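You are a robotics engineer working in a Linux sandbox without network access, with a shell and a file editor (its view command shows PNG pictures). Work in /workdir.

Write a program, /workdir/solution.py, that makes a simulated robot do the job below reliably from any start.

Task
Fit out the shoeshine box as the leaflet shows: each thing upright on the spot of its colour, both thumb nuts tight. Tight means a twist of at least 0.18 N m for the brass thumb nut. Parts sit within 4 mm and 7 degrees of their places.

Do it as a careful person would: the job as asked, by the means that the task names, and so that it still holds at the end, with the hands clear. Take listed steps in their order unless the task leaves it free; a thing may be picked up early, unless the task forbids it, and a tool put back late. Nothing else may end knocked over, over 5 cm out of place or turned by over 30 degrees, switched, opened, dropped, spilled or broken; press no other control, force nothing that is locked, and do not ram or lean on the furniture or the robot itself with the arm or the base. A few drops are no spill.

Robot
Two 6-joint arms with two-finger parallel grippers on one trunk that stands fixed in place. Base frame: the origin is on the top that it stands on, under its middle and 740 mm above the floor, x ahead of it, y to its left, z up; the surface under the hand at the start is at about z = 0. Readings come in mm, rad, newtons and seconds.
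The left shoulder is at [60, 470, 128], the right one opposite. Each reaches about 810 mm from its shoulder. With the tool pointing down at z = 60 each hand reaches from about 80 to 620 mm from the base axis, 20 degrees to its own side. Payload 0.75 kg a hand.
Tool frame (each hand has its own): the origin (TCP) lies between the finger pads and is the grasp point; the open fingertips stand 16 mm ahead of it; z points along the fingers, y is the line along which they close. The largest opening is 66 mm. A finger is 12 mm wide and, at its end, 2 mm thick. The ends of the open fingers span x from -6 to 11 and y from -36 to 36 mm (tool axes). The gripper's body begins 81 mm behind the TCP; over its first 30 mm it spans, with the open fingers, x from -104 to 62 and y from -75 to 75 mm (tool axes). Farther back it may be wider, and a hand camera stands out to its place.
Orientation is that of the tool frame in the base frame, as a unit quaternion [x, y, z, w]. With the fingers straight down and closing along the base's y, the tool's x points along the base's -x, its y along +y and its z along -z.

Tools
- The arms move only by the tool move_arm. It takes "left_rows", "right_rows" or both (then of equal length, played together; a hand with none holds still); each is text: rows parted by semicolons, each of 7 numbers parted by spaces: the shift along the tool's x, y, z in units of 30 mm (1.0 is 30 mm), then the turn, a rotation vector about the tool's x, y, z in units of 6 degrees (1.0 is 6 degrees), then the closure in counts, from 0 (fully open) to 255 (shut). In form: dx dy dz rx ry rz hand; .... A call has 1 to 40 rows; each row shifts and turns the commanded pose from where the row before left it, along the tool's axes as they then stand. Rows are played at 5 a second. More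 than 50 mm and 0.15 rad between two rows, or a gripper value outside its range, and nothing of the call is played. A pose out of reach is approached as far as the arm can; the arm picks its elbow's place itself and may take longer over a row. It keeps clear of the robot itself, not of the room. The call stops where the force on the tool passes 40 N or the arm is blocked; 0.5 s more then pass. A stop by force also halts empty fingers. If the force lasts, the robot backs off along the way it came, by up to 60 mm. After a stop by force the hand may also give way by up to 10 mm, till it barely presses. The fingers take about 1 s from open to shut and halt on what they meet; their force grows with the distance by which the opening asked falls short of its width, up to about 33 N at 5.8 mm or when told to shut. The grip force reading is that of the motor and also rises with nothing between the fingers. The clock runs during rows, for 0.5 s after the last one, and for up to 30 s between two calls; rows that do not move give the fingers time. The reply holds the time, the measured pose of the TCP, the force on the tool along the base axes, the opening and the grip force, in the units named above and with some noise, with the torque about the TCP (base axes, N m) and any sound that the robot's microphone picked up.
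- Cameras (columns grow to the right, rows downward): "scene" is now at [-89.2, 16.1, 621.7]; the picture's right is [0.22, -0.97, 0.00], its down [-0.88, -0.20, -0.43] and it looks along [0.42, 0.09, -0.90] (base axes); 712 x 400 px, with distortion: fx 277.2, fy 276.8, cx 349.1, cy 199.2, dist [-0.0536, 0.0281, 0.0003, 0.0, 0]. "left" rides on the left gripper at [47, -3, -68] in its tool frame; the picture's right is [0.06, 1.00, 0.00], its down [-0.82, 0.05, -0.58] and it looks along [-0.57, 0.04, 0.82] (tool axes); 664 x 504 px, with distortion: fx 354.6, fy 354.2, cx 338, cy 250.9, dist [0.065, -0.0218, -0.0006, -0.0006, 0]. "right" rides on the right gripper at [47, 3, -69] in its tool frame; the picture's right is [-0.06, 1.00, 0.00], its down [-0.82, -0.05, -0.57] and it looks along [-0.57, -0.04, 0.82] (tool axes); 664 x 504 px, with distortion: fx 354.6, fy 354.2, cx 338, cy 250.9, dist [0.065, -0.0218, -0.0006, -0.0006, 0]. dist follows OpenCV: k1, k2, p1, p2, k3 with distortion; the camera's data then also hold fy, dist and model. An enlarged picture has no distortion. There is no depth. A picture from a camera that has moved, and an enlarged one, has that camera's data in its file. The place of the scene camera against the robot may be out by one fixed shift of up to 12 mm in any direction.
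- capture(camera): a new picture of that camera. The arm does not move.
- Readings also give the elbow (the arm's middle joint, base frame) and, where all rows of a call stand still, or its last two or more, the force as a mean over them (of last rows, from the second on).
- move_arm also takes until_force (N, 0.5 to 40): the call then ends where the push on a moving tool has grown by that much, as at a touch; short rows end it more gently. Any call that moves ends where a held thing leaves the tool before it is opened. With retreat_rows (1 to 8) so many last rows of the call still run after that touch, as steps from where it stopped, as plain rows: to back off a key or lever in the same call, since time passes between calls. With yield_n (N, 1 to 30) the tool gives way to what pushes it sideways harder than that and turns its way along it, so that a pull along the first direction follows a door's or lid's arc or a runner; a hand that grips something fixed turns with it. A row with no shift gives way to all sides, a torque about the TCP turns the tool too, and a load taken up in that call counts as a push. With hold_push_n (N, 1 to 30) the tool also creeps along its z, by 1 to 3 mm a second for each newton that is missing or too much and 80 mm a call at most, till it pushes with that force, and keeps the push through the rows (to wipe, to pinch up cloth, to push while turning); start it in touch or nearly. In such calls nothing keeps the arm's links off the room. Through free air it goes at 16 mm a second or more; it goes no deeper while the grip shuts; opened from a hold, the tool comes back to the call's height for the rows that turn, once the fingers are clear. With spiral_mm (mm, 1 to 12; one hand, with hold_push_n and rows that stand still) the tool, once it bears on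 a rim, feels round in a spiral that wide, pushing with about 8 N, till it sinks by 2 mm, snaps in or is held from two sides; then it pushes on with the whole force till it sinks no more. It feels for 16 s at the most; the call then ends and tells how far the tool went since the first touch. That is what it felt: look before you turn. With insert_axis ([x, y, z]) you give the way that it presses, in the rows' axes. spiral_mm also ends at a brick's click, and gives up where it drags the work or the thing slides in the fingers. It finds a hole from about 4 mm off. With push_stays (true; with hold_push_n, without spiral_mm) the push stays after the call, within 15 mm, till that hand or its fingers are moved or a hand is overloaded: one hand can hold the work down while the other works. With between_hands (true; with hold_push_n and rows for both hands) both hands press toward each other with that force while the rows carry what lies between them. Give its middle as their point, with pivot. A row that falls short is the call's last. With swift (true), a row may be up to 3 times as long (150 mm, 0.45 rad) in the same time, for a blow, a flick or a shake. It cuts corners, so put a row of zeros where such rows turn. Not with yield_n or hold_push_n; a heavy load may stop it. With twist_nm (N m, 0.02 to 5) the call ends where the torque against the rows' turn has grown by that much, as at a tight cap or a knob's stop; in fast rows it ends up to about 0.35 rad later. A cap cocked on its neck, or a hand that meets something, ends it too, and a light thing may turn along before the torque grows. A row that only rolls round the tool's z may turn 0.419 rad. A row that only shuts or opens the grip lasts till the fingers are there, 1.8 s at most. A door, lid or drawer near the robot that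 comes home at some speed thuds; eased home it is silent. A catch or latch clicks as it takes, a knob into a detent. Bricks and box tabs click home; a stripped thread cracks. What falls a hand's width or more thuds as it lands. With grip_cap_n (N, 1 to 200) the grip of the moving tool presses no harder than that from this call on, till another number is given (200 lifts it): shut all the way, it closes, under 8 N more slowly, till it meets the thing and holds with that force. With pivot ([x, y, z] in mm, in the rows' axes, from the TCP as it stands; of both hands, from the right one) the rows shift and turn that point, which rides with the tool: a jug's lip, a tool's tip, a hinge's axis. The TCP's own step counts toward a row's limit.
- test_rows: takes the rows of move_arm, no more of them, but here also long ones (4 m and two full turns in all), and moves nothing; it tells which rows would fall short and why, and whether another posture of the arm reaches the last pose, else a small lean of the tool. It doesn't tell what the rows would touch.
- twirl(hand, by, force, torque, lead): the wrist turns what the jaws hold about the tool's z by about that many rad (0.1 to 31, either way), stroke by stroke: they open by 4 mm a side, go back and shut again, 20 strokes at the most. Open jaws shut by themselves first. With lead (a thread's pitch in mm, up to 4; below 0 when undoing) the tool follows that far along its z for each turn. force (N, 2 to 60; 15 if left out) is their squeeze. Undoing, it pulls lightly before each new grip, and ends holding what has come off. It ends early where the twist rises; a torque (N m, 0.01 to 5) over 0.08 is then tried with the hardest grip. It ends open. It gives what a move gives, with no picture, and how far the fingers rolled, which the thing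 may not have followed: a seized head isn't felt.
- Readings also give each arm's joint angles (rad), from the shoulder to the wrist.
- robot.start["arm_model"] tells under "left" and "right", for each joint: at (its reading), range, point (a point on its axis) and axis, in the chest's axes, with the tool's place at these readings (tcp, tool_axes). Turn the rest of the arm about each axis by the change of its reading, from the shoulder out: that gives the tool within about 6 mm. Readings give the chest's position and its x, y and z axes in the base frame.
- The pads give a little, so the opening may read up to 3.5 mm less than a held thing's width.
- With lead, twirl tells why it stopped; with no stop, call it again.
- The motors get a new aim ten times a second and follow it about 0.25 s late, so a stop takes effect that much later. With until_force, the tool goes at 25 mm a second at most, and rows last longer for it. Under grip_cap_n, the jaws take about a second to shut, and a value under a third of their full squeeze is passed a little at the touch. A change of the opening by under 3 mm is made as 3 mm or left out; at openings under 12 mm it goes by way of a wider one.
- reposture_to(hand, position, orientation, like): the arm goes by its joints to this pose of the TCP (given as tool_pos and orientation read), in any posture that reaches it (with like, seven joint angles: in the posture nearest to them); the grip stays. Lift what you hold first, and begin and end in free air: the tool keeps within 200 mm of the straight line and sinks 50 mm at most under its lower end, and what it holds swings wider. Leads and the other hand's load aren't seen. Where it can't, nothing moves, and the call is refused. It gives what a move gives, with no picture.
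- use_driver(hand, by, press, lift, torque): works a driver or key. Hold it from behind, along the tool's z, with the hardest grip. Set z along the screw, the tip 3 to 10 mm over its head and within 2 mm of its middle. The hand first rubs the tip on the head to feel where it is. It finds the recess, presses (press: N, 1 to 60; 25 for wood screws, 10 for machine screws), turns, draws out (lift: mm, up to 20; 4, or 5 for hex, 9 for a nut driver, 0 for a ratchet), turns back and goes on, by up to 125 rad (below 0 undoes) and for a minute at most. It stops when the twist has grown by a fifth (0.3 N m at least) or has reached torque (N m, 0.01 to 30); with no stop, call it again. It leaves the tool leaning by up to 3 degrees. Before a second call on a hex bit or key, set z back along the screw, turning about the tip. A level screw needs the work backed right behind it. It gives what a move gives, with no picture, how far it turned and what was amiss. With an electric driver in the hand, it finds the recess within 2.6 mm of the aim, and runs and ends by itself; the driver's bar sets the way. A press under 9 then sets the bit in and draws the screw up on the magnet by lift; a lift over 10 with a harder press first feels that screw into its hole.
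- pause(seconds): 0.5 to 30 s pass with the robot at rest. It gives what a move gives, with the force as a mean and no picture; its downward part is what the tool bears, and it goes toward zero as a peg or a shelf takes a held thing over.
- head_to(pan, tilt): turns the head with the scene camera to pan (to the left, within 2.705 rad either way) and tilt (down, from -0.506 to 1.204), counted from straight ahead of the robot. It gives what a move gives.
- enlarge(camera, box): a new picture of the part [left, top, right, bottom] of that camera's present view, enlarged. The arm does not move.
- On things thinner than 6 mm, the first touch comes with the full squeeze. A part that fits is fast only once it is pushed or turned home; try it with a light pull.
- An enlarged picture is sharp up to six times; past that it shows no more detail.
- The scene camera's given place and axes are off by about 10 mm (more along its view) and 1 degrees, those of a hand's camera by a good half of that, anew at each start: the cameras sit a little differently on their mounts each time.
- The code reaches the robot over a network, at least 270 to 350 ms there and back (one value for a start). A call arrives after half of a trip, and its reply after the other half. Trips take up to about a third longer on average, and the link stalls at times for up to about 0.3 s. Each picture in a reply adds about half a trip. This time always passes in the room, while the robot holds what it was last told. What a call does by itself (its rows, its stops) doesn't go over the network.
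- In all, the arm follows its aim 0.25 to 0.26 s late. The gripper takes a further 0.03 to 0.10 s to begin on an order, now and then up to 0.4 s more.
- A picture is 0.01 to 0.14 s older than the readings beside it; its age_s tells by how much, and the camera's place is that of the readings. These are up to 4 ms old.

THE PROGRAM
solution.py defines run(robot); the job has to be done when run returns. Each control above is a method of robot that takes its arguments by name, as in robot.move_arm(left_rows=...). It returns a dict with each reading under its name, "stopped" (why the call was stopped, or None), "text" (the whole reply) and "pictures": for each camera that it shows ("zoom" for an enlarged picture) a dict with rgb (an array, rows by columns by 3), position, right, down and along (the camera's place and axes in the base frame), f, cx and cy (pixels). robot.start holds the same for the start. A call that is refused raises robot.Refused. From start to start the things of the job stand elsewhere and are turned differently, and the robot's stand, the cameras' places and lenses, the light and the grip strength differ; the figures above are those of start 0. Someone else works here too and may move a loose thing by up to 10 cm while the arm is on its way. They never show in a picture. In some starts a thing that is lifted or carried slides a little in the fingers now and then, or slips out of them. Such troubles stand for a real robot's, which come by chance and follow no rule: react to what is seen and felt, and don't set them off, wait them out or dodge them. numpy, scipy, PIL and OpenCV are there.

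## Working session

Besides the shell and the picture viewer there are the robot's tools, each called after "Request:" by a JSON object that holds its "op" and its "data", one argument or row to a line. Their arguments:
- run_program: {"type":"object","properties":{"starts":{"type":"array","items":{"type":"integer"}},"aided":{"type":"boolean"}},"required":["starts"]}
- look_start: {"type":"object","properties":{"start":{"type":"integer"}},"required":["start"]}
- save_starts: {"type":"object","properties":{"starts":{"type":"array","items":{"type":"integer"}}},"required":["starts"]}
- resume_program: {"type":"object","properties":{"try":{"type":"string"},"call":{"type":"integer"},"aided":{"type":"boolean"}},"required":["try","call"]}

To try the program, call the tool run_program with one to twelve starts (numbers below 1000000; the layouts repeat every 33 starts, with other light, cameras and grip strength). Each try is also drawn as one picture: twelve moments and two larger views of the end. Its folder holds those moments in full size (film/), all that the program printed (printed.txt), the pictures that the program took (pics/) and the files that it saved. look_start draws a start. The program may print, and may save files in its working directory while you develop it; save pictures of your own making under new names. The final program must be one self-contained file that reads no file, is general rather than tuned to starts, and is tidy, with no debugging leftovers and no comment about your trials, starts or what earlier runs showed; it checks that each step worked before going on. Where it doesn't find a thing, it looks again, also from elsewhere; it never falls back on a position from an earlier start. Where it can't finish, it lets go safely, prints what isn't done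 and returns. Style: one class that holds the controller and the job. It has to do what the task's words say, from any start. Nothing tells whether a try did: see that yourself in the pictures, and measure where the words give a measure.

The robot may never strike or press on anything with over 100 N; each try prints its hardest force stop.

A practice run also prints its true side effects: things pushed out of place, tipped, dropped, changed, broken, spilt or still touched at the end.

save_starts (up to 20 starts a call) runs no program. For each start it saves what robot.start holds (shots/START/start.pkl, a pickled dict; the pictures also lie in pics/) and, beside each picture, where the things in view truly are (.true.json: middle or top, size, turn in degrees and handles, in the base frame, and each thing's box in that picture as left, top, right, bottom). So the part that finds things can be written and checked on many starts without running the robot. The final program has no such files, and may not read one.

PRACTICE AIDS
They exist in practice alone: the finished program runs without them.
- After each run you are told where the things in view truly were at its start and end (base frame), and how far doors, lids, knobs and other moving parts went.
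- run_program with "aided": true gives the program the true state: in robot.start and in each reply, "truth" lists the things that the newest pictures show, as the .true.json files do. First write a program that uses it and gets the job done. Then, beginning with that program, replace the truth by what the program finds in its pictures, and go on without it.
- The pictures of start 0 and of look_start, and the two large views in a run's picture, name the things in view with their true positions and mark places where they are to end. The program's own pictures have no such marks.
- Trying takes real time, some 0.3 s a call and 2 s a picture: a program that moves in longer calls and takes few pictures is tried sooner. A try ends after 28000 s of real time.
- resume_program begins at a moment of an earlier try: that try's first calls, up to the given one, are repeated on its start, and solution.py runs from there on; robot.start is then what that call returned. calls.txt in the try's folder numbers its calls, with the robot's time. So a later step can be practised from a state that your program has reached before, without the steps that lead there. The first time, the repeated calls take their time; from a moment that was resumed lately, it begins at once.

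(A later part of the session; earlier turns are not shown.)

```bash
cd /workdir; sed -n 276,542p src/p4_control.py
```

```text
        rough = not self.kinds[name].round
        heading = 0.001 if not rough else 0.2 if self.kinds[name].righted else 0.04
        self.missing.discard(name)
        self.note(name, None, pose, (300, 300, 0.1, 0.002, 0.002, heading))
        seen, slope = self.seen(view, name)
        across = np.c_[np.eye(2), -seen[:2, 3] / seen[2, 3]] @ seen[:3, :3] @ slope[:3]
        link = across @ self.doubt
        self.doubt = self.doubt - link.T @ np.linalg.solve(
            link @ across.T + (3.5 + 1.5 * rough) ** 2 * np.eye(2), link)

    def find_in_seats(self, view, name):
        """Searches the seats and slots in which a thing may have come to stand."""
        for spread, (parent, seat) in product(UPSET, self.berths(name)):
            self.note(name, parent, seat, np.maximum(spread, FIRM))
            close = self.zoom(name) if view.camera == "scene" else view
            fit = self.fit(close, name)
            if fit and fit.merit > 0.72 and fit.count >= FEW_EDGES:
                self.missing.discard(name)
                return self.measure(close, name)
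        return False

    def guesses(self, view, name, sort):
        """Where a view may show a missing thing that lies so: by its colours, then by its edges."""
        self.kinds[name] = sort
        state, doubt, guesses = self.state, self.doubt, []
        places = self.candidates(view, name)
        for score, pose in places:
            if guesses and score < places[0][0] - 0.15:
                break
            self.state, self.doubt = state.copy(), doubt.copy()
            self.suppose(view, name, pose)
            close = self.zoom(name) if view.camera == "scene" else view
            fit = self.fit(close, name)
            if fit and fit.merit > max(0.6, 1.25 - score):
                guesses.append(SimpleNamespace(merit=fit.merit + score, sort=sort, pose=pose,
                                               view=close))
        self.state, self.doubt, self.kinds[name] = state, doubt, KINDS[name]
        self.missing.add(name)
        return guesses

    def find(self, view, name):
        """Searches a view for a missing thing; once the work has begun, it may have fallen over."""
        self.kinds[name] = KINDS[name]
        if name in self.handled and self.find_in_seats(view, name):
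            return
        guesses = self.guesses(view, name, KINDS[name])
        if name in self.handled or self.handled and not guesses:
            for sort in KINDS[name].falls:
                guesses += self.guesses(view, name, sort)
        if guesses:
            best = max(guesses, key=lambda guess: guess.merit)
            self.kinds[name] = best.sort
            self.suppose(view, name, best.pose)
            self.measure(best.view, name)

    def look_for_missing(self, view):
        for _ in range(2):
            count = len(self.missing)
            for name in sorted(self.missing, key=[*PLAINEST_FIRST, *IN_HOLDER].index):
                self.find(view, name)
            if len(self.missing) == count:
                break

    def take_stock(self):
        """Checks from the head that all on the table still stands there, and finds what doesn't."""
        view = self.overview = self.snap("scene")
        for name in PLAINEST_FIRST:
            if name not in self.missing and self.things[name].parent is None:
                fit = self.fit(view, name)
                if fit and fit.merit < 0.6 and self.measure(self.zoom(name), name, NUDGED) is False:
                    self.missing.add(name)
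        self.look_for_missing(view)

    def review(self):
        """Checks from the head which things sit in their seats, while they can be got at."""
        view = self.zoom("box")
        self.measure(view, "box", NUDGED)
        for name in self.riders("box"):
            if name not in self.done:
                if (KINDS[name] is not NUT and self.measure(view, name, *UPSET)
                        and self.is_seated(name) and name != self.parked):
                    self.done.append(name)
            elif "bar" not in self.done:
                fit = self.fit(view, name)
                if (fit and fit.merit < 0.6 and self.measure(view, name, *UPSET)
                        and not self.is_seated(name)):
                    self.done.remove(name)

    # ------------------------------------------------------------------------ moving

    @staticmethod
    def read_pose(reply, hand):
        pose = shift(*reply[hand + "_tool_pos"])
        pose[:3, :3] = Rotation.from_quat(reply[hand + "_orientation"]).as_matrix()
        return pose

    def read(self, reply):
        self.reply = reply
        for hand, arm in self.arms.items():
            arm.joints = joints_for(arm.shoulder, self.read_pose(reply, hand))
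            arm.opening = reply[hand + "_opening"]

    def resync(self, hand):
        """After a stop, or a row that fell short, the robot aims at about where the tool is."""
        arm = self.arms[hand]
        arm.aim = arm.goal = self.read_pose(self.reply, hand)
        arm.bias, arm.in_step = np.zeros(6), False

    def fall_in(self, hand):
        """Tells the robot its aim outright, since rows only add to whatever aim it has."""
        arm = self.arms[hand]
        with suppress(self.robot.Refused):
            self.read(self.robot.reposture_to(
                hand=hand, position=arm.aim[:3, 3].tolist(),
                orientation=Rotation.from_matrix(arm.aim[:3, :3]).as_quat().tolist(),
                like=self.reply[hand + "_joint angles"]))
            arm.in_step = not self.reply["stopped"]

    def send(self, hand, aims, **options):
        """Plays these aims as rows; False if the robot stopped on the way."""
        arm, rows = self.arms[hand], []
        for aim in aims:
            way = untwist(inverse(arm.aim) @ aim)
            rolls = np.abs(way / ROW_UNITS)[:5].max() < 2e-4
            count = int(max(np.linalg.norm(way[:3]) / 45,
                            np.linalg.norm(way[3:]) / (0.41 if rolls else 0.14))) + 1
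            for left in range(count, 0, -1):
                row = (untwist(inverse(arm.aim) @ aim) / left / ROW_UNITS).round(4)
                row[:5] *= not rolls
                arm.aim = arm.aim @ twist(row * ROW_UNITS)
                rows.append(" ".join(f"{value:.4f}" for value in row) + f" {arm.closure}")
        for first in range(0, len(rows), 40):
            self.read(self.robot.move_arm(**{hand + "_rows": ";".join(rows[first:first + 40])},
                                          **options))
            if self.reply["stopped"] or "out of reach" in self.reply["text"]:
                self.resync(hand)
                return False
        return True

    def play(self, hand, path):
        """Moves through these joint readings, aiming beside them by the arm's present bias."""
        arm = self.arms[hand]
        goals = [links(arm.shoulder, joints)[2] for joints in path + path[-1:]]
        arm.goal = goals[-1]
        return self.send(hand, [shift(*goal[:3, 3]) @ twist(arm.bias) @ shift(*-goal[:3, 3]) @ goal
                                for goal in goals])

    def go(self, hand, path):
        if not self.play(hand, path):
            raise Trouble(f"the {hand} hand fell short: {self.reply['stopped'] or 'out of reach'}")

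    def correct(self, hand, gain=1.0, height=True):
        """Adds to the bias what sag and friction have kept the tool short of its last goal."""
        arm = self.arms[hand]
        now = links(arm.shoulder, arm.joints)[2]
        miss = np.r_[arm.goal[:3, 3] - now[:3, 3], 0.8 * untwist(arm.goal @ inverse(now))[3:]]
        miss[2] *= 0.8 * height
        limit = np.array([7, 7, 22, 0.035, 0.035, 0.035])
        arm.bias = np.clip(arm.bias + gain * miss, -limit, limit)

    def reach(self, hand, tool):
        joints = self.solve(hand, tool)
        if joints is None:
            raise Trouble(f"the {hand} arm cannot reach")
        return joints

    def line(self, hand, start, end, pace):
        """The joint readings along a straight line between two tool poses."""
        way = untwist(inverse(start) @ end)
        count = int(max(np.linalg.norm(way[:3]), 250 * np.linalg.norm(way[3:])) / pace) + 1
        return [self.reach(hand, slerp(start, end, (k + 1) / count)) for k in range(count)]

    def glide(self, hand, tool, pace=10.0):
        self.go(hand, self.line(hand, self.where(hand), tool, pace))

    def load(self, hand):
        """Points on the underside and sides of the held thing, in the tool's frame."""
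        held = self.arms[hand].held
        return apply(inverse(self.where(hand)) @ self.where(held), self.kinds[held].skin)

    def error(self, hand, tool):
        """How far the fingertips, or the thing they hold, are beside and above their place."""
        tips = apply(FINGERTIP, [(0, -25, 0), (0, 25, 0)])
        points = self.load(hand) if self.arms[hand].held else tips
        miss = apply(self.where(hand), points) - apply(tool, points)
        return np.hypot(miss[:, 0], miss[:, 1]).max(), miss[:, 2].mean()

    def push(self, hand):
        """The force with which the tool bears on what is under it."""
        return self.reply[hand + "_contact_force"][2]

    def lead(self, hand, tool):
        """How far above a pose the last goal lay."""
        arm = self.arms[hand]
        return self.error(hand, tool)[1] + arm.goal[2, 3] - links(arm.shoulder, arm.joints)[2][2, 3]

    def circling(self, hand, tool, height, sway=1.0, pace=0.3):
        """A path to a pose from a height above it, in small circles that undo friction."""
        waist, count = turn(z=self.arms[hand].joints[0]), max(12, int(abs(height) / pace))
        path = []
        for k in range(1, count + 1):
            size, left = sway * min(1, k / 3, (count - k) / 7), count - k
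            aside = apply(waist, (1.6 * size * math.sin(1.3 * left),
                                  2.6 * size * math.sin(0.95 * left), height * left / count))
            path.append(self.reach(hand, shift(*tool[:3, 3] + aside)
                                   @ turn(z=0.012 * size * math.sin(0.7 * left))
                                   @ shift(*-tool[:3, 3]) @ tool))
        return path

    def shuffle(self, hand, tool, sway=1.0, pace=0.3):
        """Circles down onto a pose in short spells, till the tool is there or held up."""
        bearing, asked = max(self.push(hand), 1) + 3, self.lead(hand, tool)
        while self.error(hand, tool)[1] > 2 and self.push(hand) < bearing and asked > -12:
            step = min(self.error(hand, tool)[1], 7)
            asked -= step
            self.go(hand, self.circling(hand, shift(z=asked) @ tool, step, sway, pace))
            self.correct(hand, 0.6, height=False)

    def draw_out(self, hand, tool, height):
        """Circles straight up from a pose in short spells, till the tool is so high above it."""
        asked = self.lead(hand, tool)
        while self.error(hand, tool)[1] < height and asked < height + 30:
            asked += 7
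            self.go(hand, self.circling(hand, shift(z=asked) @ tool, -7, 0.5, 1))
            self.correct(hand, 0.7, height=False)

    def align(self, hand, tool, beside, above=2.5):
        """Comes down onto a pose, better aimed each time, until the tool rests there."""
        for attempt in range(6):
            self.correct(hand, 1 if attempt < 2 else 0.6)
            way = self.line(hand, self.where(hand), shift(z=8) @ tool, 10)
            self.go(hand, way + self.circling(hand, tool, 8, pace=0.65))
            miss = self.error(hand, tool)
            if max(miss[0] / beside, abs(miss[1]) / above) < 1 + attempt / 5:
                break
        self.correct(hand, 0.5)

    def lower(self, hand, tool, steer=0.5, slack=0.8):
        """Goes straight down to a pose in short moves; False if something holds the tool up."""
        height, stalled = self.error(hand, tool)[1], 0
        asked = min(height, self.lead(hand, tool))
        while height > slack:
            force = self.push(hand)
            if force > 20 or stalled > (3 if height < 1.8 else 8 if force > 9 else 16):
                return height < 1.8
            self.correct(hand, steer, height=False)
            step = max(1.5, min(0.6 * height, 5 if stalled else 12)) + (height - asked > 1.5)
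            start, asked = shift(z=asked) @ tool, asked - step
            if not self.play(hand, self.line(hand, start, shift(z=asked) @ tool, 4)):
                return False
            sunk, height = height - self.error(hand, tool)[1], self.error(hand, tool)[1]
            stalled = stalled + step - sunk if sunk < 0.3 * step else 0
        return True

    def spin(self, hand, angle, pace=0.4, **options):
        """Turns the last joint alone by this angle; False if the turn was stopped."""
        arm, count = self.arms[hand], math.ceil(abs(angle) / pace)
        arm.goal = arm.goal @ turn(z=angle)
        return self.send(hand, [arm.aim @ turn(z=angle * (k + 1) / count) for k in range(count)],
                         **options)

    def set_opening(self, hand, opening, wait=True):
        arm = self.arms[hand]
        arm.closure = int(np.interp(opening, *CLOSURES))
        if wait:
            self.send(hand, [arm.aim] * 2)
```

```bash
cd /workdir; cat src/p5_plan.py
```

```text
    # ------------------------------------------------------------------------ planning

    def ground(self, hand, *without):
        return height_maps(self.bodies((hand, *without)), self.edges)

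    def room(self, hand, joints, ground, opening, load=None, floor=1):
        """The margin that arm, hand and load keep from everything at these joints."""
        upper, fore, tool = self.frames(hand, joints)
        shoulder = self.arms[hand].shoulder
        if math.dist(tool[:2, 3], shoulder[:2]) < 280:
            x, y, z = apply(links(shoulder * (0, 0, 1), joints)[2], hand_skin(round(opening))).T
            if (np.hypot(x, y) < np.interp(z, *KEEP_OUT)).any():
                return 0
        points = [apply(upper, UPPER_ARM_BACK), apply(fore, FOREARM_UNDERSIDE),
                  apply(tool, hand_skin(round(opening)))]
        if load is not None:
            points.append(apply(tool, load))
        return clearance(ground, np.vstack(points), floor)

    def raised(self, hand, joints, height):
        """A path that lifts the tool straight up or, at full reach, from the shoulder."""
        tool, path = self.frames(hand, joints)[2], [joints]
        count = math.ceil(height / 20)
        for k in range(1, count + 1):
            step = self.solve(hand, shift(z=height * k / count) @ tool)
            if step is None or np.abs(step - path[-1]).max() > 0.2:
                step = path[-1] - (0, height / count / 520, 0, 0, 0, 0)
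            path.append(step)
        return path

    @staticmethod
    def sweep(start, end):
        count = int(np.linalg.norm((end - start) * LEVERS) / 32) + 1
        return [start + (end - start) * (k + 1) / count for k in range(count)]

    def route(self, hand, goal, opening, margin):
        """A clear path of joint readings: up, across, if need be drawn in or out, and down."""
        arm = self.arms[hand]
        ground, load = self.ground(hand), self.load(hand) if arm.held else None

        def clear(path, least):
            return all(self.room(hand, joints, ground, opening, load, 2 * least - 8) >= least
                       for joints in path)

        def climbs(joints):
            least = min(self.room(hand, joints, ground, opening, load), 4)
            paths = [self.raised(hand, joints, rise) for rise in (0, 30, 60, 100, 140, 190, 250)]
            return [path for path in paths if clear(path[-1:], margin) and clear(path[1:], least)]

        pairs = sorted(product(climbs(arm.joints), climbs(goal)),
                       key=lambda pair: len(pair[0]) + len(pair[1]))
        for drawn, (up, down) in product((0, 0.3, -0.3, 0.6), pairs):
            inward = np.array([0, -drawn, drawn, 0, 0, 0])
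            corners = [up[-1]] + [up[-1] + inward, down[-1] + inward] * (drawn != 0) + [down[-1]]
            if drawn > 0 and min(map(off_axis, corners)) < 40:
                continue
            across = [joints for start, end in zip(corners, corners[1:])
                      for joints in self.sweep(start, np.clip(end, LOWEST, HIGHEST))]
            if clear(across[len(across) // 2:][:1], margin) and clear(across, margin):
                return up[1:] + up[-1:] + across + down[::-1]
        return None

    def way_to(self, hand, tool, margins=(40, 26, 14, 8)):
        """The path to a pose that keeps the widest of these margins; None if there is none."""
        arm, goal = self.arms[hand], self.solve(hand, tool)
        opening = max(arm.opening, np.interp(-arm.closure, np.negative(CLOSURES[1]), CLOSURES[0]))
        paths = (self.route(hand, goal, opening, margin) for margin in margins if goal is not None)
        return next(filter(None, paths), None)

    def follow(self, hand, path):
        """Takes the hand along a path; if it is held up there, back the way it came."""
        arm = self.arms[hand]
        if path is None:
            raise Trouble(f"the {hand} hand has no clear way")
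        if not arm.in_step:
            self.fall_in(hand)
        arm.bias = np.zeros(6)
        if not self.play(hand, path):
            reached = np.linalg.norm((path - arm.joints) * LEVERS, axis=1).argmin()
            reason = self.reply["stopped"] or "out of reach"
            self.play(hand, path[reached::-1])
            raise Trouble(f"the {hand} arm stopped on its way: {reason}")

    def travel(self, hand, tool, margins=(40, 26, 14, 8)):
        self.follow(hand, self.way_to(hand, tool, margins))

    def facing(self, hand, place, yaw=0.0, lean=0.0):
        """The tool's turn, fingers down, leaning toward a heading counted from the shoulder's."""
        x, y = np.subtract(place[:2], self.arms[hand].shoulder[:2])
        return turn(z=math.atan2(y, x) + yaw) @ turn(y=np.pi - lean)

    def viewpoint(self, hand, place, facing, distance, ground, margin=14):
        """The nearest clear tool pose, so turned, that has this place in the hand's picture."""
        sight = self.arms[hand].mount @ turn(x=0.15)
        for back in range(distance, distance + 160, 20):
            tool = shift(*place) @ facing @ shift(*-apply(sight, (0, 0, back)))
            joints = self.solve(hand, tool)
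            if (joints is not None and off_axis(joints) > 55
                    and self.room(hand, joints, ground, 66) >= margin):
                return tool
        return None

    def park(self, hand):
        side = np.sign(self.arms[hand].shoulder[1])
        place = self.arms[hand].shoulder + (250, -20 * side, 160)
        tool = shift(*place) @ self.facing(hand, place)
        if np.linalg.norm(self.where(hand)[:3, 3] - place) > 40:
            self.travel(hand, tool)

    def strain(self, hand, tool, ground, opening, rise):
        """How awkward a tool pose is that has to be reached from rise above it."""
        low = self.solve(hand, tool) if apply(tool, HAND_CORNERS)[:, 2].min() > 9 else None
        high = None if low is None else self.solve(hand, shift(z=rise) @ tool)
        room = 0 if high is None else self.room(hand, low, ground, opening)
        if not room or not self.room(hand, high, ground, opening):
            return np.inf
        cramped = max(0, (175 - math.dist(tool[:2, 3], self.arms[hand].shoulder[:2])) / 3,
                      115 - math.hypot(*tool[:2, 3]))
        play = min(np.min([low, high] - LOWEST), np.min(HIGHEST - [low, high]))
        return (9 / room ** 2 + (cramped / 8) ** 2 + 0.015 / play ** 2
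                + 10 * max(0, 0.9 - min(low[2], high[2])) ** 2
                + 1.5 * (np.pi - tilt_of(tool)) ** 2 + 0.03 * low[5] ** 2 + 0.3 * low[3] ** 2)

    def strains(self, hand, sort, pose, grasp, ground, seating):
        """The strain with which a grasp serves a thing at a pose, for each turn that is alike."""
        opening = sort.width + (7 if seating else 12)
        rise = sort.gates[0] + 20 if seating else max(sort.top - sort.tip + 24, 36)
        return [self.strain(hand, pose @ spin @ grasp, ground, opening, rise)
                for spin in sort.turns]

    def vacant(self, name, parent, seats):
        """Those of these seats in the box or the holder that no thing of this sort has taken."""
        taken = [pose[:3, 3] for other, pose in self.riders(parent).items()
                 if other != name and (parent == "holder" or KINDS[other] is KINDS[name])]
        return [(parent, seat) for seat in seats
                if all(np.linalg.norm(seat[:3, 3] - place) > 15 for place in taken)]

    def berths(self, name):
        """The free seats in the box and, for a divider, the free slots in the holder."""
        slots = self.vacant(name, "holder", IN_HOLDER.values()) if name in IN_HOLDER else []
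        return [place for place in slots + self.vacant(name, "box", KINDS[name].seats)
                if place[0] not in self.missing]

    def home(self, name):
        """The thing's seat. Of two, a nut takes the left one first, a divider the right one."""
        seats = self.vacant(name, "box", KINDS[name].seats)
        if self.on_stud(name):
            return min(seats, key=lambda place: np.linalg.norm(place[1] - self.in_box(name)))
        first = max if KINDS[name] is NUT else min
        return first(seats, key=lambda place: (self.where("box") @ place[1])[1, 3])

    def on_stud(self, name):
        return KINDS[name] is NUT and self.things[name].parent == "box"

    def slack(self, hand, nut):
        """How much farther than to a nut at this pose an arm reaches with its fingers upright."""
        wrist = apply(nut, (0, 0, STUD_TOP - BAR_TOP + 30 + WRIST))
        return UPPER_ARM + FOREARM - math.dist(wrist, self.arms[hand].shoulder)

    def stud_slack(self, box):
        return min(max(self.slack(hand, box @ seat) for hand in HANDS) for seat in NUT.seats)

    def handier_place(self):
        """The free place close by at which the box would have its studs best within reach."""
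        box = self.where("box")
        maps = height_maps(self.bodies(("box", *self.riders("box"), *HANDS)), self.edges)

        def room(pose):
            return min(clearance(maps, apply(slerp(box, pose, share), KINDS["box"].skin), -1)
                       for share in (0.5, 1))

        least, shifts = min(room(box), 8), range(-32, 33, 8)
        poses = [shift(x, y) @ box @ turn(z=yaw / 10)
                 for x, y, yaw in product(shifts, shifts, range(-3, 4)) if math.hypot(x, y) < 35]
        poses.sort(key=self.stud_slack, reverse=True)
        return next(pose for pose in poses if room(pose) >= least)

    def stops(self, name, sort):
        """Where a thing may be set down in between: in a slot or on the table."""
        return self.berths(name) if name in IN_HOLDER else self.free_spots(name, sort)

    def free_spots(self, name, sort):
        """Places on the table that have room for a thing and that both arms reach."""
        maps, spots = height_maps(self.bodies((name, *HANDS)), self.edges), []
        for x, y, yaw in product(range(110, 480, 20), range(-300, 320, 20),
                                 np.arange(0, 2 * np.pi / len(sort.turns), 0.8)):
            pose = shift(x, y) @ turn(z=yaw)
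            room = clearance(maps, apply(pose, sort.skin), -1)
            if room >= 14:
                spots.append((math.hypot(x - 60, 470 + abs(y)) - 6 * room, (x, y), pose))
        chosen = []
        for _, place, _ in sorted(spots, key=lambda spot: spot[0]):
            if all(math.dist(place, other) > 50 for other in chosen):
                chosen.append(place)
        return [(None, pose) for _, place, pose in spots if place in chosen[:6]]

    def plan(self, name):
        """Chooses hand and grasp for a thing, and whether it goes to its goal or to a stop first.

        The goal of an upright thing is its seat; that of a fallen one is a stop, at which it is
        set down a quarter turn nearer to upright.
        """
        sort = self.kinds[name]
        then = sort.righted or sort
        into = sort.rest @ inverse(then.rest)
        goals = self.stops(name, then) if sort.righted else [self.home(name)]
        ground = height_maps(self.bodies((name, *HANDS)), self.edges)
        ways = list(product(HANDS, range(len(sort.grasps))))
        leans = np.array([np.pi - tilt_of(sort.grasps[k]) for _, k in ways])
        levers = np.array([sort.grasps[k][0, 3] * (not sort.round) for _, k in ways])
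        extra = (levers / 90) ** 2 + [1.5 * self.failures[name, hand, k] for hand, k in ways]

        def survey(pose, seating, lying=sort, frame=np.eye(4)):
            grasps = [(hand, frame @ sort.grasps[k]) for hand, k in ways]
            return np.array([self.strains(hand, lying, pose, grasp, ground, seating)
                             for hand, grasp in grasps])

        takes = survey(self.where(name), False)
        puts = [survey(self.where(parent) @ seat, parent == "box", then, inverse(into)).min(1)
                for parent, seat in goals]
        puts = np.min(puts, axis=0, initial=np.inf) + extra + (levers / 80) ** 6
        if sort is NUT:
            stud = self.where("box") @ goals[0][1]
            puts += 30 * leans + [100 * (self.slack(hand, stud) < 8) for hand, _ in ways]
        costs, stops = takes.min(1) + puts, []
        detours = np.full(len(ways), np.inf)
        if costs.min() > 2.5 and not self.on_stud(name):
            for parent, seat in self.stops(name, sort):
                there = survey(self.where(parent) @ seat, parent == "box").min(1)
                stops.append((parent, seat, (there + puts).min()))
                detours = np.minimum(detours, takes.min(1) + there + extra + stops[-1][2] + 1)
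        direct = costs.min() <= detours.min()
        costs = costs if direct else detours
        (hand, k), spin = ways[costs.argmin()], sort.turns[takes[costs.argmin()].argmin()]
        return SimpleNamespace(
            name=name, hand=hand, way=k, grasp=spin @ sort.grasps[k], cost=costs.min(),
            places=[(*goal, 0) for goal in goals] if direct else stops,
            seats=direct and not sort.righted, rights=direct and sort.righted, into=spin @ into)
```

```bash
cd /workdir; cat src/p6_job.py src/p9_run.py
```

```text
    # ------------------------------------------------------------------------ handling

    def inspect(self, hand, name, spreads=(), facing=None):
        """Measures a thing from close by, if need be from a second side."""
        place = apply(self.where(name), (0, 0, self.kinds[name].top / 2))
        parent, ground, looks = self.things[name].parent, self.ground(hand), []
        facings = [self.facing(hand, place, yaw, lean) for yaw, lean
                   in ((0, 0.1), (0, 0.35), (0.9, 0.3), (-0.9, 0.3), (0, -0.25), (0, 0.6))]
        self.set_opening(hand, 66, wait=False)
        for turned in facings if facing is None else [facing] + facings:
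            tool = self.viewpoint(hand, place, turned, 190, ground)
            path = tool is not None and self.way_to(hand, tool)
            if path:
                self.follow(hand, path)
                view = self.snap(hand)
                if parent:
                    self.loosen(parent, (0.4, 0.4, 0, 0, 0, 0.002))
                    self.measure(view, parent, NUDGED)
                looks.append(self.measure(view, name, *spreads))
                if looks[-1] or len(looks) > 1:
                    break
        return verdict(looks)

    def lose(self, hand, name):
        """Notes that a thing, or the holder that it stood in, has to be looked for."""
        parent = self.things[name].parent
        self.missing.add(parent if parent == "holder" else name)
        if name in self.handled and KINDS[name].falls:
            self.find(self.snap(hand), name)
        raise Trouble(f"the {name} is not where it was")

    def grip(self, hand, name, grasp):
        """Looks at a thing from close by and shuts the fingers on it."""
        arm, sort, parent = self.arms[hand], self.kinds[name], self.things[name].parent
        self.loosen(parent or name, (2, 2, 0, 0, 0, 0.01 * (not sort.round)))
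        facing = self.where(name) @ grasp
        facing[:3, 3] = 0
        if self.inspect(hand, name, [NUDGED], facing) is False:
            self.lose(hand, name)
        rise, sideways = sort.top - sort.tip + 8, abs(facing[2, 1]) > 0.4
        up = -facing[:3, 2] if sideways else np.array([0, 0, 1])
        self.set_opening(hand, sort.width + 12)
        self.travel(hand, shift(*(rise + 14) * up) @ self.where(name) @ grasp, (14, 8, 4))
        self.loosen(name, (0.7, 0.7, 0.3, 0, 0, 0.003 * (not sort.round)))
        if self.measure(self.snap(hand), name, NUDGED) is False:
            self.lose(hand, name)
        tool = self.where(name) @ grasp
        self.align(hand, shift(*rise * up) @ tool, 1.2)
        if sideways:
            self.glide(hand, tool, 2)
        if not self.lower(hand, tool):
            raise Trouble(f"the fingers met something at the {name}")
        self.set_opening(hand, 0)
        if abs(arm.opening - sort.width + 1) > 5:
            raise Trouble(f"the fingers missed the {name}")
        arm.origin = parent, inverse(self.where(parent)) @ self.where(name)
        self.hand_over(name, hand)
        self.loosen(name, sort.give * GRIPPED)
        arm.held = name
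        self.handled.add(name)

    def lift(self, hand):
        """Lifts the gripped thing, and nothing with it; near the arm's base, away from that."""
        arm, tool = self.arms[hand], self.where(hand)
        name, parent = arm.held, arm.origin[0]
        if parent == "box":
            for height in (14, 44):
                self.draw_out(hand, tool, height)
                if self.measure(self.zoom("box"), "box", NUDGED) is False:
                    self.lower(hand, tool)
                    self.release(hand, *arm.origin)
                    raise Trouble(f"the {name} sticks in the box")
        else:
            out = tool[:2, 3] - arm.shoulder[:2]
            out *= 0.1 * (parent is None and np.linalg.norm(out) < 150)
            self.glide(hand, shift(*out, 32) @ tool)
        self.check_hold(hand)

    def slide_box(self, place):
        """Takes the box by a post and slides it over the table to a place close by."""
        sort, box = KINDS["box"], self.where("box")
        ground = height_maps(self.bodies(("box", *HANDS)), self.edges)
        hand, grasp = min(product(HANDS, sort.grasps), key=lambda way: sum(
            self.strains(way[0], sort, pose, way[1], ground, False)[0] for pose in (box, place)))
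        self.park(HANDS[hand == "left"])
        self.grip(hand, "box", grasp)
        try:
            self.glide(hand, self.holding_at(hand, place), 3)
        finally:
            self.release(hand, None, np.eye(4))
        if self.inspect(hand, "box", [NUDGED]) is False:
            self.lose(hand, "box")

    def take_as_righted(self, hand, into):
        """Counts a fallen thing in the hand as one that is to stand a quarter turn on."""
        arm = self.arms[hand]
        name = arm.held
        self.note(name, hand, inverse(self.where(hand)) @ self.where(name) @ into, FIRM)
        self.loosen(name, GRIPPED)
        self.kinds[name] = self.kinds[name].righted

    def has_dropped(self, hand):
        arm = self.arms[hand]
        return arm.held is not None and arm.opening < self.kinds[arm.held].width - 4.5

    def check_hold(self, hand):
        """Makes sure that the hand still has its thing, and sees how it holds it.

        So close a view tells little of a hanging thing, which is therefore taken to be where it
        was gripped unless it has clearly slid.
        """
        name = self.arms[hand].held
        sort = self.kinds[name]
        if self.has_dropped(hand):
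            raise Trouble(f"the {name} has slipped out")
        view = self.snap(hand)
        before, belief = self.where(name), (self.state.copy(), self.doubt.copy())
        self.loosen(name, sort.give * CREEP)
        seen = self.measure(view, name, *sort.give * SLID)
        slide = inverse(before) @ self.where(name)
        if seen is False or tilt_of(slide) > 0.14:
            raise Trouble(f"the {name} has turned in the fingers")
        if sort.hangs and np.linalg.norm(slide[:3, 3]) < 3.5:
            self.state, self.doubt = belief
        return view

    def present(self, hand):
        """Holds a thing up to the head camera, side on, to see how it lies in the fingers."""
        name = self.arms[hand].held
        place = np.array([290, math.copysign(150, self.arms[hand].shoulder[1]), 310])
        x, y, _ = place - self.overview.pose[:3, 3]
        for side in (1, -1):
            path = self.way_to(hand, shift(*place) @ turn(z=math.atan2(y, x) + side * np.pi / 2)
                               @ turn(y=np.pi))
            if path:
                self.follow(hand, path)
                reach = np.linalg.norm(self.outline(name) - place, axis=1).max()
                view = self.snap("scene", place + 1.2 * reach * np.vstack([np.eye(3), -np.eye(3)]))
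                self.measure(view, hand + " fingers")
                belief = self.state.copy(), self.doubt.copy()
                self.loosen(name, SLID[0])
                if (self.measure(view, name, SLID[1], TURNED)
                        and self.measure(self.snap(hand), name)):
                    return
                self.state, self.doubt = belief
        self.measure(self.snap(hand), name, *SLID, TURNED)

    def sight(self, hand, parent):
        """Measures the held thing and what it is to go into, from the hand and from the head."""
        name = self.arms[hand].held
        view = self.check_hold(hand)
        if parent is None:
            return
        self.loosen(parent, (0.4, 0.4, 0, 0, 0, 0.002))
        near = self.measure(view, parent, NUDGED)
        view = self.zoom(parent, name)
        if not self.measure(view, parent, NUDGED) and not near:
            self.missing.add(parent)
            raise Trouble(f"the {parent} is not where it was")
        if (not self.kinds[name].round and self.measure(view, name) is False
                and self.measure(view, name, *SLID) is False):
            raise Trouble(f"the {name} has turned in the fingers")

    def holding_at(self, hand, pose):
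        """The tool's pose at which the thing that it holds has this one."""
        return pose @ inverse(self.where(self.arms[hand].held)) @ self.where(hand)

    def bring(self, hand, places):
        """Takes the held thing over the best (parent, seat, cost) that it can, and tells which."""
        arm, ground = self.arms[hand], self.ground(hand)
        sort, grasp, options = self.kinds[arm.held], self.holding_at(hand, shift(z=4)), []
        for parent, seat, cost in places:
            pose = self.where(parent) @ seat
            strains = self.strains(hand, sort, pose, grasp, ground, parent == "box")
            for spin, strain in zip(sort.turns, strains):
                if strain + cost < np.inf:
                    swing = self.solve(hand, pose @ spin @ grasp)[5] - arm.joints[5]
                    options.append((strain + cost + abs(swing) * (grasp[0, 3] / 130) ** 2,
                                    parent, seat @ spin))
        for _, parent, seat in sorted(options, key=lambda option: option[0])[:5]:
            gate = sort.gates[0] if parent == "box" else 14
            slant = turn(z=SLANT * (arm.held == "long divider" and parent == "box"))
            for extra in (35, 20):
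                over = shift(z=gate + extra) @ self.where(parent) @ seat @ slant
                path = self.way_to(hand, self.holding_at(hand, over))
                if path:
                    self.follow(hand, path)
                    return parent, seat
        raise Trouble(f"the {arm.held} cannot be set down as it is held")

    def put(self, hand, parent, seat):
        """Sets the held thing down from just above: in the box, in the holder or on the table."""
        name = self.arms[hand].held
        sort = self.kinds[name]
        gates = sort.gates if parent == "box" else (14,)
        swing = SLANT * (name == "long divider" and parent == "box")

        def target(height, yaw=0.0):
            return self.holding_at(hand, shift(z=height) @ self.where(parent) @ seat @ turn(z=yaw))

        def height():
            under = sort.skin[sort.skin[:, 2] < 0.1]
            return apply(inverse(self.where(parent) @ seat) @ self.where(name), under)[:, 2].max()

        self.sight(hand, parent)
        if parent is None or sort.round and sort is not NUT:
            self.align(hand, target(gates[0] + 6), 2)
            self.lower(hand, target(12), slack=2)
            self.sight(hand, parent)
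            self.align(hand, target(1.7), 1 if parent else 3, 1.3)
            self.lower(hand, target(0), 0, 3)
            return
        self.align(hand, target(gates[0] + 7 + 20 * swing, 0.55 * swing), 0.8)
        if swing:
            self.glide(hand, target(gates[0] + 7), 5)
        for attempt in range(5):
            self.sight(hand, parent)
            for gate in gates:
                self.shuffle(hand, target(gate - 6), 1 + 0.15 * attempt)
                self.sight(hand, parent)
                if height() > gate - 2:
                    break
            else:
                if sort is not NUT:
                    self.shuffle(hand, target(2), 0.7, 1)
                    self.lower(hand, target(0), 0, 0.3)
                return
            self.glide(hand, shift(z=gates[0] + 14 - height()) @ self.where(hand), 5)
            self.sight(hand, parent)
            self.align(hand, target(gates[0] + 7), 0.8)
        raise Trouble(f"the {name} does not go in")

    def release(self, hand, parent, seat):
        """Lets go of a thing, which is taken to come to rest upright, and lifts the hand clear."""
        arm = self.arms[hand]
        name, arm.held = arm.held, None
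        rest = level(inverse(self.where(parent)) @ self.where(name), seat[2, 3])
        self.note(name, parent, rest, (1.5, 1.5, 0.2, 0.003, 0.003, 0.015))
        self.set_opening(hand, self.kinds[name].width + 8)
        if self.kinds[name].topples:
            self.kinds[name] = KINDS[name]
            self.loosen(name, ROLLED)
            self.glide(hand, self.where(hand) @ shift(z=-30), 3)
        depth = self.outline(name)[:, 2].max() - (self.where(hand) @ FINGERTIP)[2, 3]
        self.play(hand, self.raised(hand, arm.joints, max(depth, 0) + 22)[1:])

    def regrip(self, hand, name):
        """Opens, turns the wrist far back and takes a nut on its stud afresh."""
        def centred():
            return (shift(*apply(self.where(name), (0, 0, 6 + FINGERTIP[2, 3])))
                    @ turn(z=yaw_of(self.where(hand) @ turn(y=np.pi))) @ turn(y=np.pi))

        self.set_opening(hand, 44)
        beside, above = self.error(hand, centred())
        if beside > 4 and above < 12:
            self.align(hand, centred(), 2.5)
        self.spin(hand, -STROKE / 2 - self.arms[hand].joints[5])
        self.loosen("box", (1, 1, 0, 0, 0, 0.005))
        self.loosen(name, (0, 0, 1, 0, 0, 0))
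        view = self.snap(hand)
        self.measure(view, "box", NUDGED)
        seen = self.measure(view, name, (0, 0, 4, 0, 0, 0))
        tool = centred()
        beside, above = self.error(hand, tool)
        if not seen or beside > 9 and above < 12:
            raise Trouble(f"the {name} is not between the fingers")
        self.align(hand, tool, 1.5)
        self.set_opening(hand, 0)
        if abs(self.arms[hand].opening - NUT.width + 1) > 5:
            raise Trouble(f"the fingers missed the {name}")
        self.play(hand, [self.reach(hand, shift(z=-1.5) @ tool)])

    def bears_twist(self, hand):
        """Turns on little by little; True as soon as the nut steadily bears the twist asked for."""
        twists = [0.0]
        while len(twists) < 24 and min(twists[-2:]) < TIGHT + WRIST_FRICTION:
            self.spin(hand, 0.06 if twists[-1] < TIGHT + WRIST_FRICTION else 0.01)
            twists.append(self.robot.pause(seconds=0.5)[hand + "_moment"][2])
        return min(twists[-2:]) >= TIGHT + WRIST_FRICTION

    def tighten(self, hand, name, seat):
        """Runs a nut down its stud stroke by stroke, slowly at the end, until it is tight."""
        arm = self.arms[hand]
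        arm.held = None
        height = self.in_box(name)[2, 3] - BAR_TOP
        self.note(name, "box", shift(z=height) @ seat, (0.3, 0.3, 1.5, 0.005, 0.005, 0.001))
        stopped = tight = False
        for _ in range(16):
            self.regrip(hand, name)
            height, start = self.in_box(name)[2, 3] - BAR_TOP, arm.joints[5]
            if stopped:
                tight, stopped = self.bears_twist(hand), False
                if tight:
                    break
            else:
                stopped = not self.spin(hand, STROKE / 2 - start, 0.4 if height > 3 else 0.14,
                                        twist_nm=0.15)
            self.things[name].pose[2, 3] -= PITCH * (arm.joints[5] - start) / (2 * np.pi)
        self.set_opening(hand, 44)
        self.play(hand, self.raised(hand, arm.joints, 35)[1:])
        if not tight or height > 2.5:
            raise Trouble(f"the {name} does not get tight")

    def in_box(self, name):
        return inverse(self.where("box")) @ self.where(name)

    # ------------------------------------------------------------------------ the leaflet's steps

    def tour(self, hand, stations):
        """Takes a hand's camera to (place, yaw, lean) one by one, and looks for what is missing."""
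        ground, seen = self.ground(hand), 0
        for place, yaw, lean in stations:
            tool = self.viewpoint(hand, place, self.facing(hand, place, yaw, lean), 330, ground, 26)
            if tool is not None:
                self.travel(hand, tool, (40, 26))
                view = self.snap(hand)
                self.measure(view, hand + " fingers")
                seen += "box" not in self.missing and bool(self.measure(view, "box"))
                self.look_for_missing(view)
        return seen

    def search_table(self):
        """Looks over the whole table with the hands' cameras until nothing is missing."""
        for hand, side in (("right", -1), ("left", 1)):
            for x, y in ((230, 200), (450, 60), (480, 400), (230, 520), (90, 150)):
                if self.missing:
                    self.tour(hand, [((x, side * y, 30), 0, 0.2)])
            self.park(hand)

    def survey(self):
        """Finds the room and all things, and learns each arm's errors from views of the box."""
        for hand in HANDS:
            self.park(hand)
        self.read(self.robot.head_to(pan=0.0, tilt=1.0))
        self.take_stock()
        self.find_edges(self.overview)
        if "box" in self.missing:
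            self.search_table()
        if "box" in self.missing:
            raise Trouble("the box is not to be found")
        place = apply(self.where("box"), (0, 0, 30))
        for hand in HANDS[::-1]:
            postures = ((0, 0.3), (0.9, 0.1), (0.3, -0.15), (-0.9, 0.1), (-0.4, 0.5), (0.4, 0.5))
            if self.tour(hand, [(place, yaw, lean) for yaw, lean in postures]) < 2:
                raise Trouble(f"the {hand} hand does not get the box into view")
            self.park(hand)
        self.take_stock()
        self.find_edges(self.overview)
        self.search_table()

    def is_seated(self, name):
        sort = KINDS[name]
        for seat, spin in product(sort.seats, sort.turns):
            miss = inverse(seat @ spin) @ self.in_box(name)
            if (math.hypot(*apply(miss, (0, 0, sort.top / 2))[:2]) < 2.3
                    and np.abs(apply(miss, sort.skin) - sort.skin)[:, 2].max() < 3.5
                    and (sort.round or abs(yaw_of(miss)) < 0.09)):
                return True
        return False

    def carry(self, plan):
        """Brings a thing to its seat or to a stop; True if it is then seen to sit in its seat."""
        name, hand, (parent, seat, _) = plan.name, plan.hand, plan.places[0]
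        self.park(HANDS[hand == "left"])
        if self.on_stud(name):
            self.set_opening(hand, 44, wait=False)
            self.travel(hand, shift(z=30) @ self.where(name) @ plan.grasp)
        else:
            self.grip(hand, name, plan.grasp)
            self.lift(hand)
            if plan.rights:
                self.take_as_righted(hand, plan.into)
            parent, seat = self.bring(hand, plan.places)
            self.put(hand, parent, seat)
        if KINDS[name] is NUT and plan.seats:
            self.tighten(hand, name, seat)
        else:
            self.release(hand, parent, seat)
        spreads = UPSET if parent else [NUDGED, ROLLED] if self.kinds[name].righted else [NUDGED]
        looks = [self.inspect(hand, name, spreads)]
        if parent and not (looks[0] and KINDS[name].round):
            view = self.zoom(parent, name)
            self.measure(view, parent, NUDGED)
            looks.append(self.measure(view, name, *UPSET))
        if verdict(looks) is False:
            self.lose(hand, name)
        return plan.seats and self.is_seated(name)

    def set_aside(self, hand):
        """Sets the held thing down at a stop, where it came from or, failing those, as it hangs."""
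        arm = self.arms[hand]
        name = arm.held
        self.play(hand, self.raised(hand, arm.joints, 40)[1:])
        self.take_stock()
        for attempt in range(3):
            with suppress(Trouble):
                self.present(hand)
                stops = [] if attempt == 1 else self.stops(name, self.kinds[name])
                parent, seat = self.bring(hand, [(*place, 0) for place in stops + [arm.origin]])
                self.put(hand, parent, seat)
                self.release(hand, parent, seat)
                return
        with suppress(Trouble):
            places = [(*spot[:2, 3], 150) for _, spot in self.free_spots(name, self.kinds[name])]
            paths = (self.way_to(hand, shift(*place) @ self.facing(hand, place))
                     for place in places)
            self.follow(hand, next(filter(None, paths), None))
        with suppress(Trouble):
            self.lower(hand, shift(z=-self.outline(name)[:, 2].min()) @ self.where(hand))
        self.release(hand, None, np.eye(4))
        self.missing.add(name)

    def recover(self):
        """After trouble: sets down what a hand still holds and takes both hands out of the way."""
        for hand, arm in self.arms.items():
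            if self.has_dropped(hand):
                self.hand_over(arm.held, None)
                self.missing.add(arm.held)
                arm.held = None
            if arm.held:
                self.set_aside(hand)
            elif arm.closure:
                self.set_opening(hand, min(66, arm.opening + 6))
                self.play(hand, self.raised(hand, arm.joints, 60)[1:])
                self.set_opening(hand, 66)
        for hand in HANDS:
            self.park(hand)

    def to_do(self):
        return [name for name in STEPS if name not in self.done]

    def take_step(self):
        """Makes one attempt at the next step of the leaflet."""
        if self.to_do()[0] == "bar":
            self.recover()
        self.take_stock()
        if self.riders("box") and "box" not in self.missing:
            self.review()
        names = [name for name in self.to_do() if KINDS[name] is KINDS[self.to_do()[0]]]
        if not names:
            return
        if self.missing & {"box", *names, *(self.things[name].parent for name in names)}:
            self.recover()
            self.search_table()
        if "box" not in self.missing | self.handled and self.stud_slack(self.where("box")) < 11:
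            place = self.handier_place()
            if self.stud_slack(place) > (8 if "bar" in self.done else 22):
                self.slide_box(place)
        plans = [self.plan(name) for name in names
                 if not self.missing & {"box", name, self.things[name].parent}]
        if not plans:
            raise Trouble(f"the {names[0]} is not to be found")
        plan = min(plans, key=lambda plan: plan.cost)
        if plan.cost == np.inf:
            if self.things[plan.name].parent is None:
                self.missing.add(plan.name)
            raise Trouble(f"no hand can bring the {plan.name} to its place")
        self.failures[plan.name, plan.hand, plan.way] += 1
        self.parked = None
        if self.carry(plan):
            self.done.append(plan.name)
        elif not plan.seats:
            self.parked = plan.name

    def run(self):
        attempts, surveyed = Counter(), False
        while self.to_do() and attempts[len(self.done)] < 12:
            attempts[len(self.done)] += 1
            try:
                if not surveyed:
                    self.survey()
                    surveyed = True
                self.take_step()
            except (Trouble, self.robot.Refused) as trouble:
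                print("Setback:", trouble)
                with suppress(Trouble, self.robot.Refused):
                    self.recover()
        with suppress(Trouble, self.robot.Refused):
            self.recover()
        print("Not done: " + ", ".join(self.to_do()) if self.to_do() else "The box is fitted out.")


def run(robot):
    ShoeshineJob(robot).run()
```

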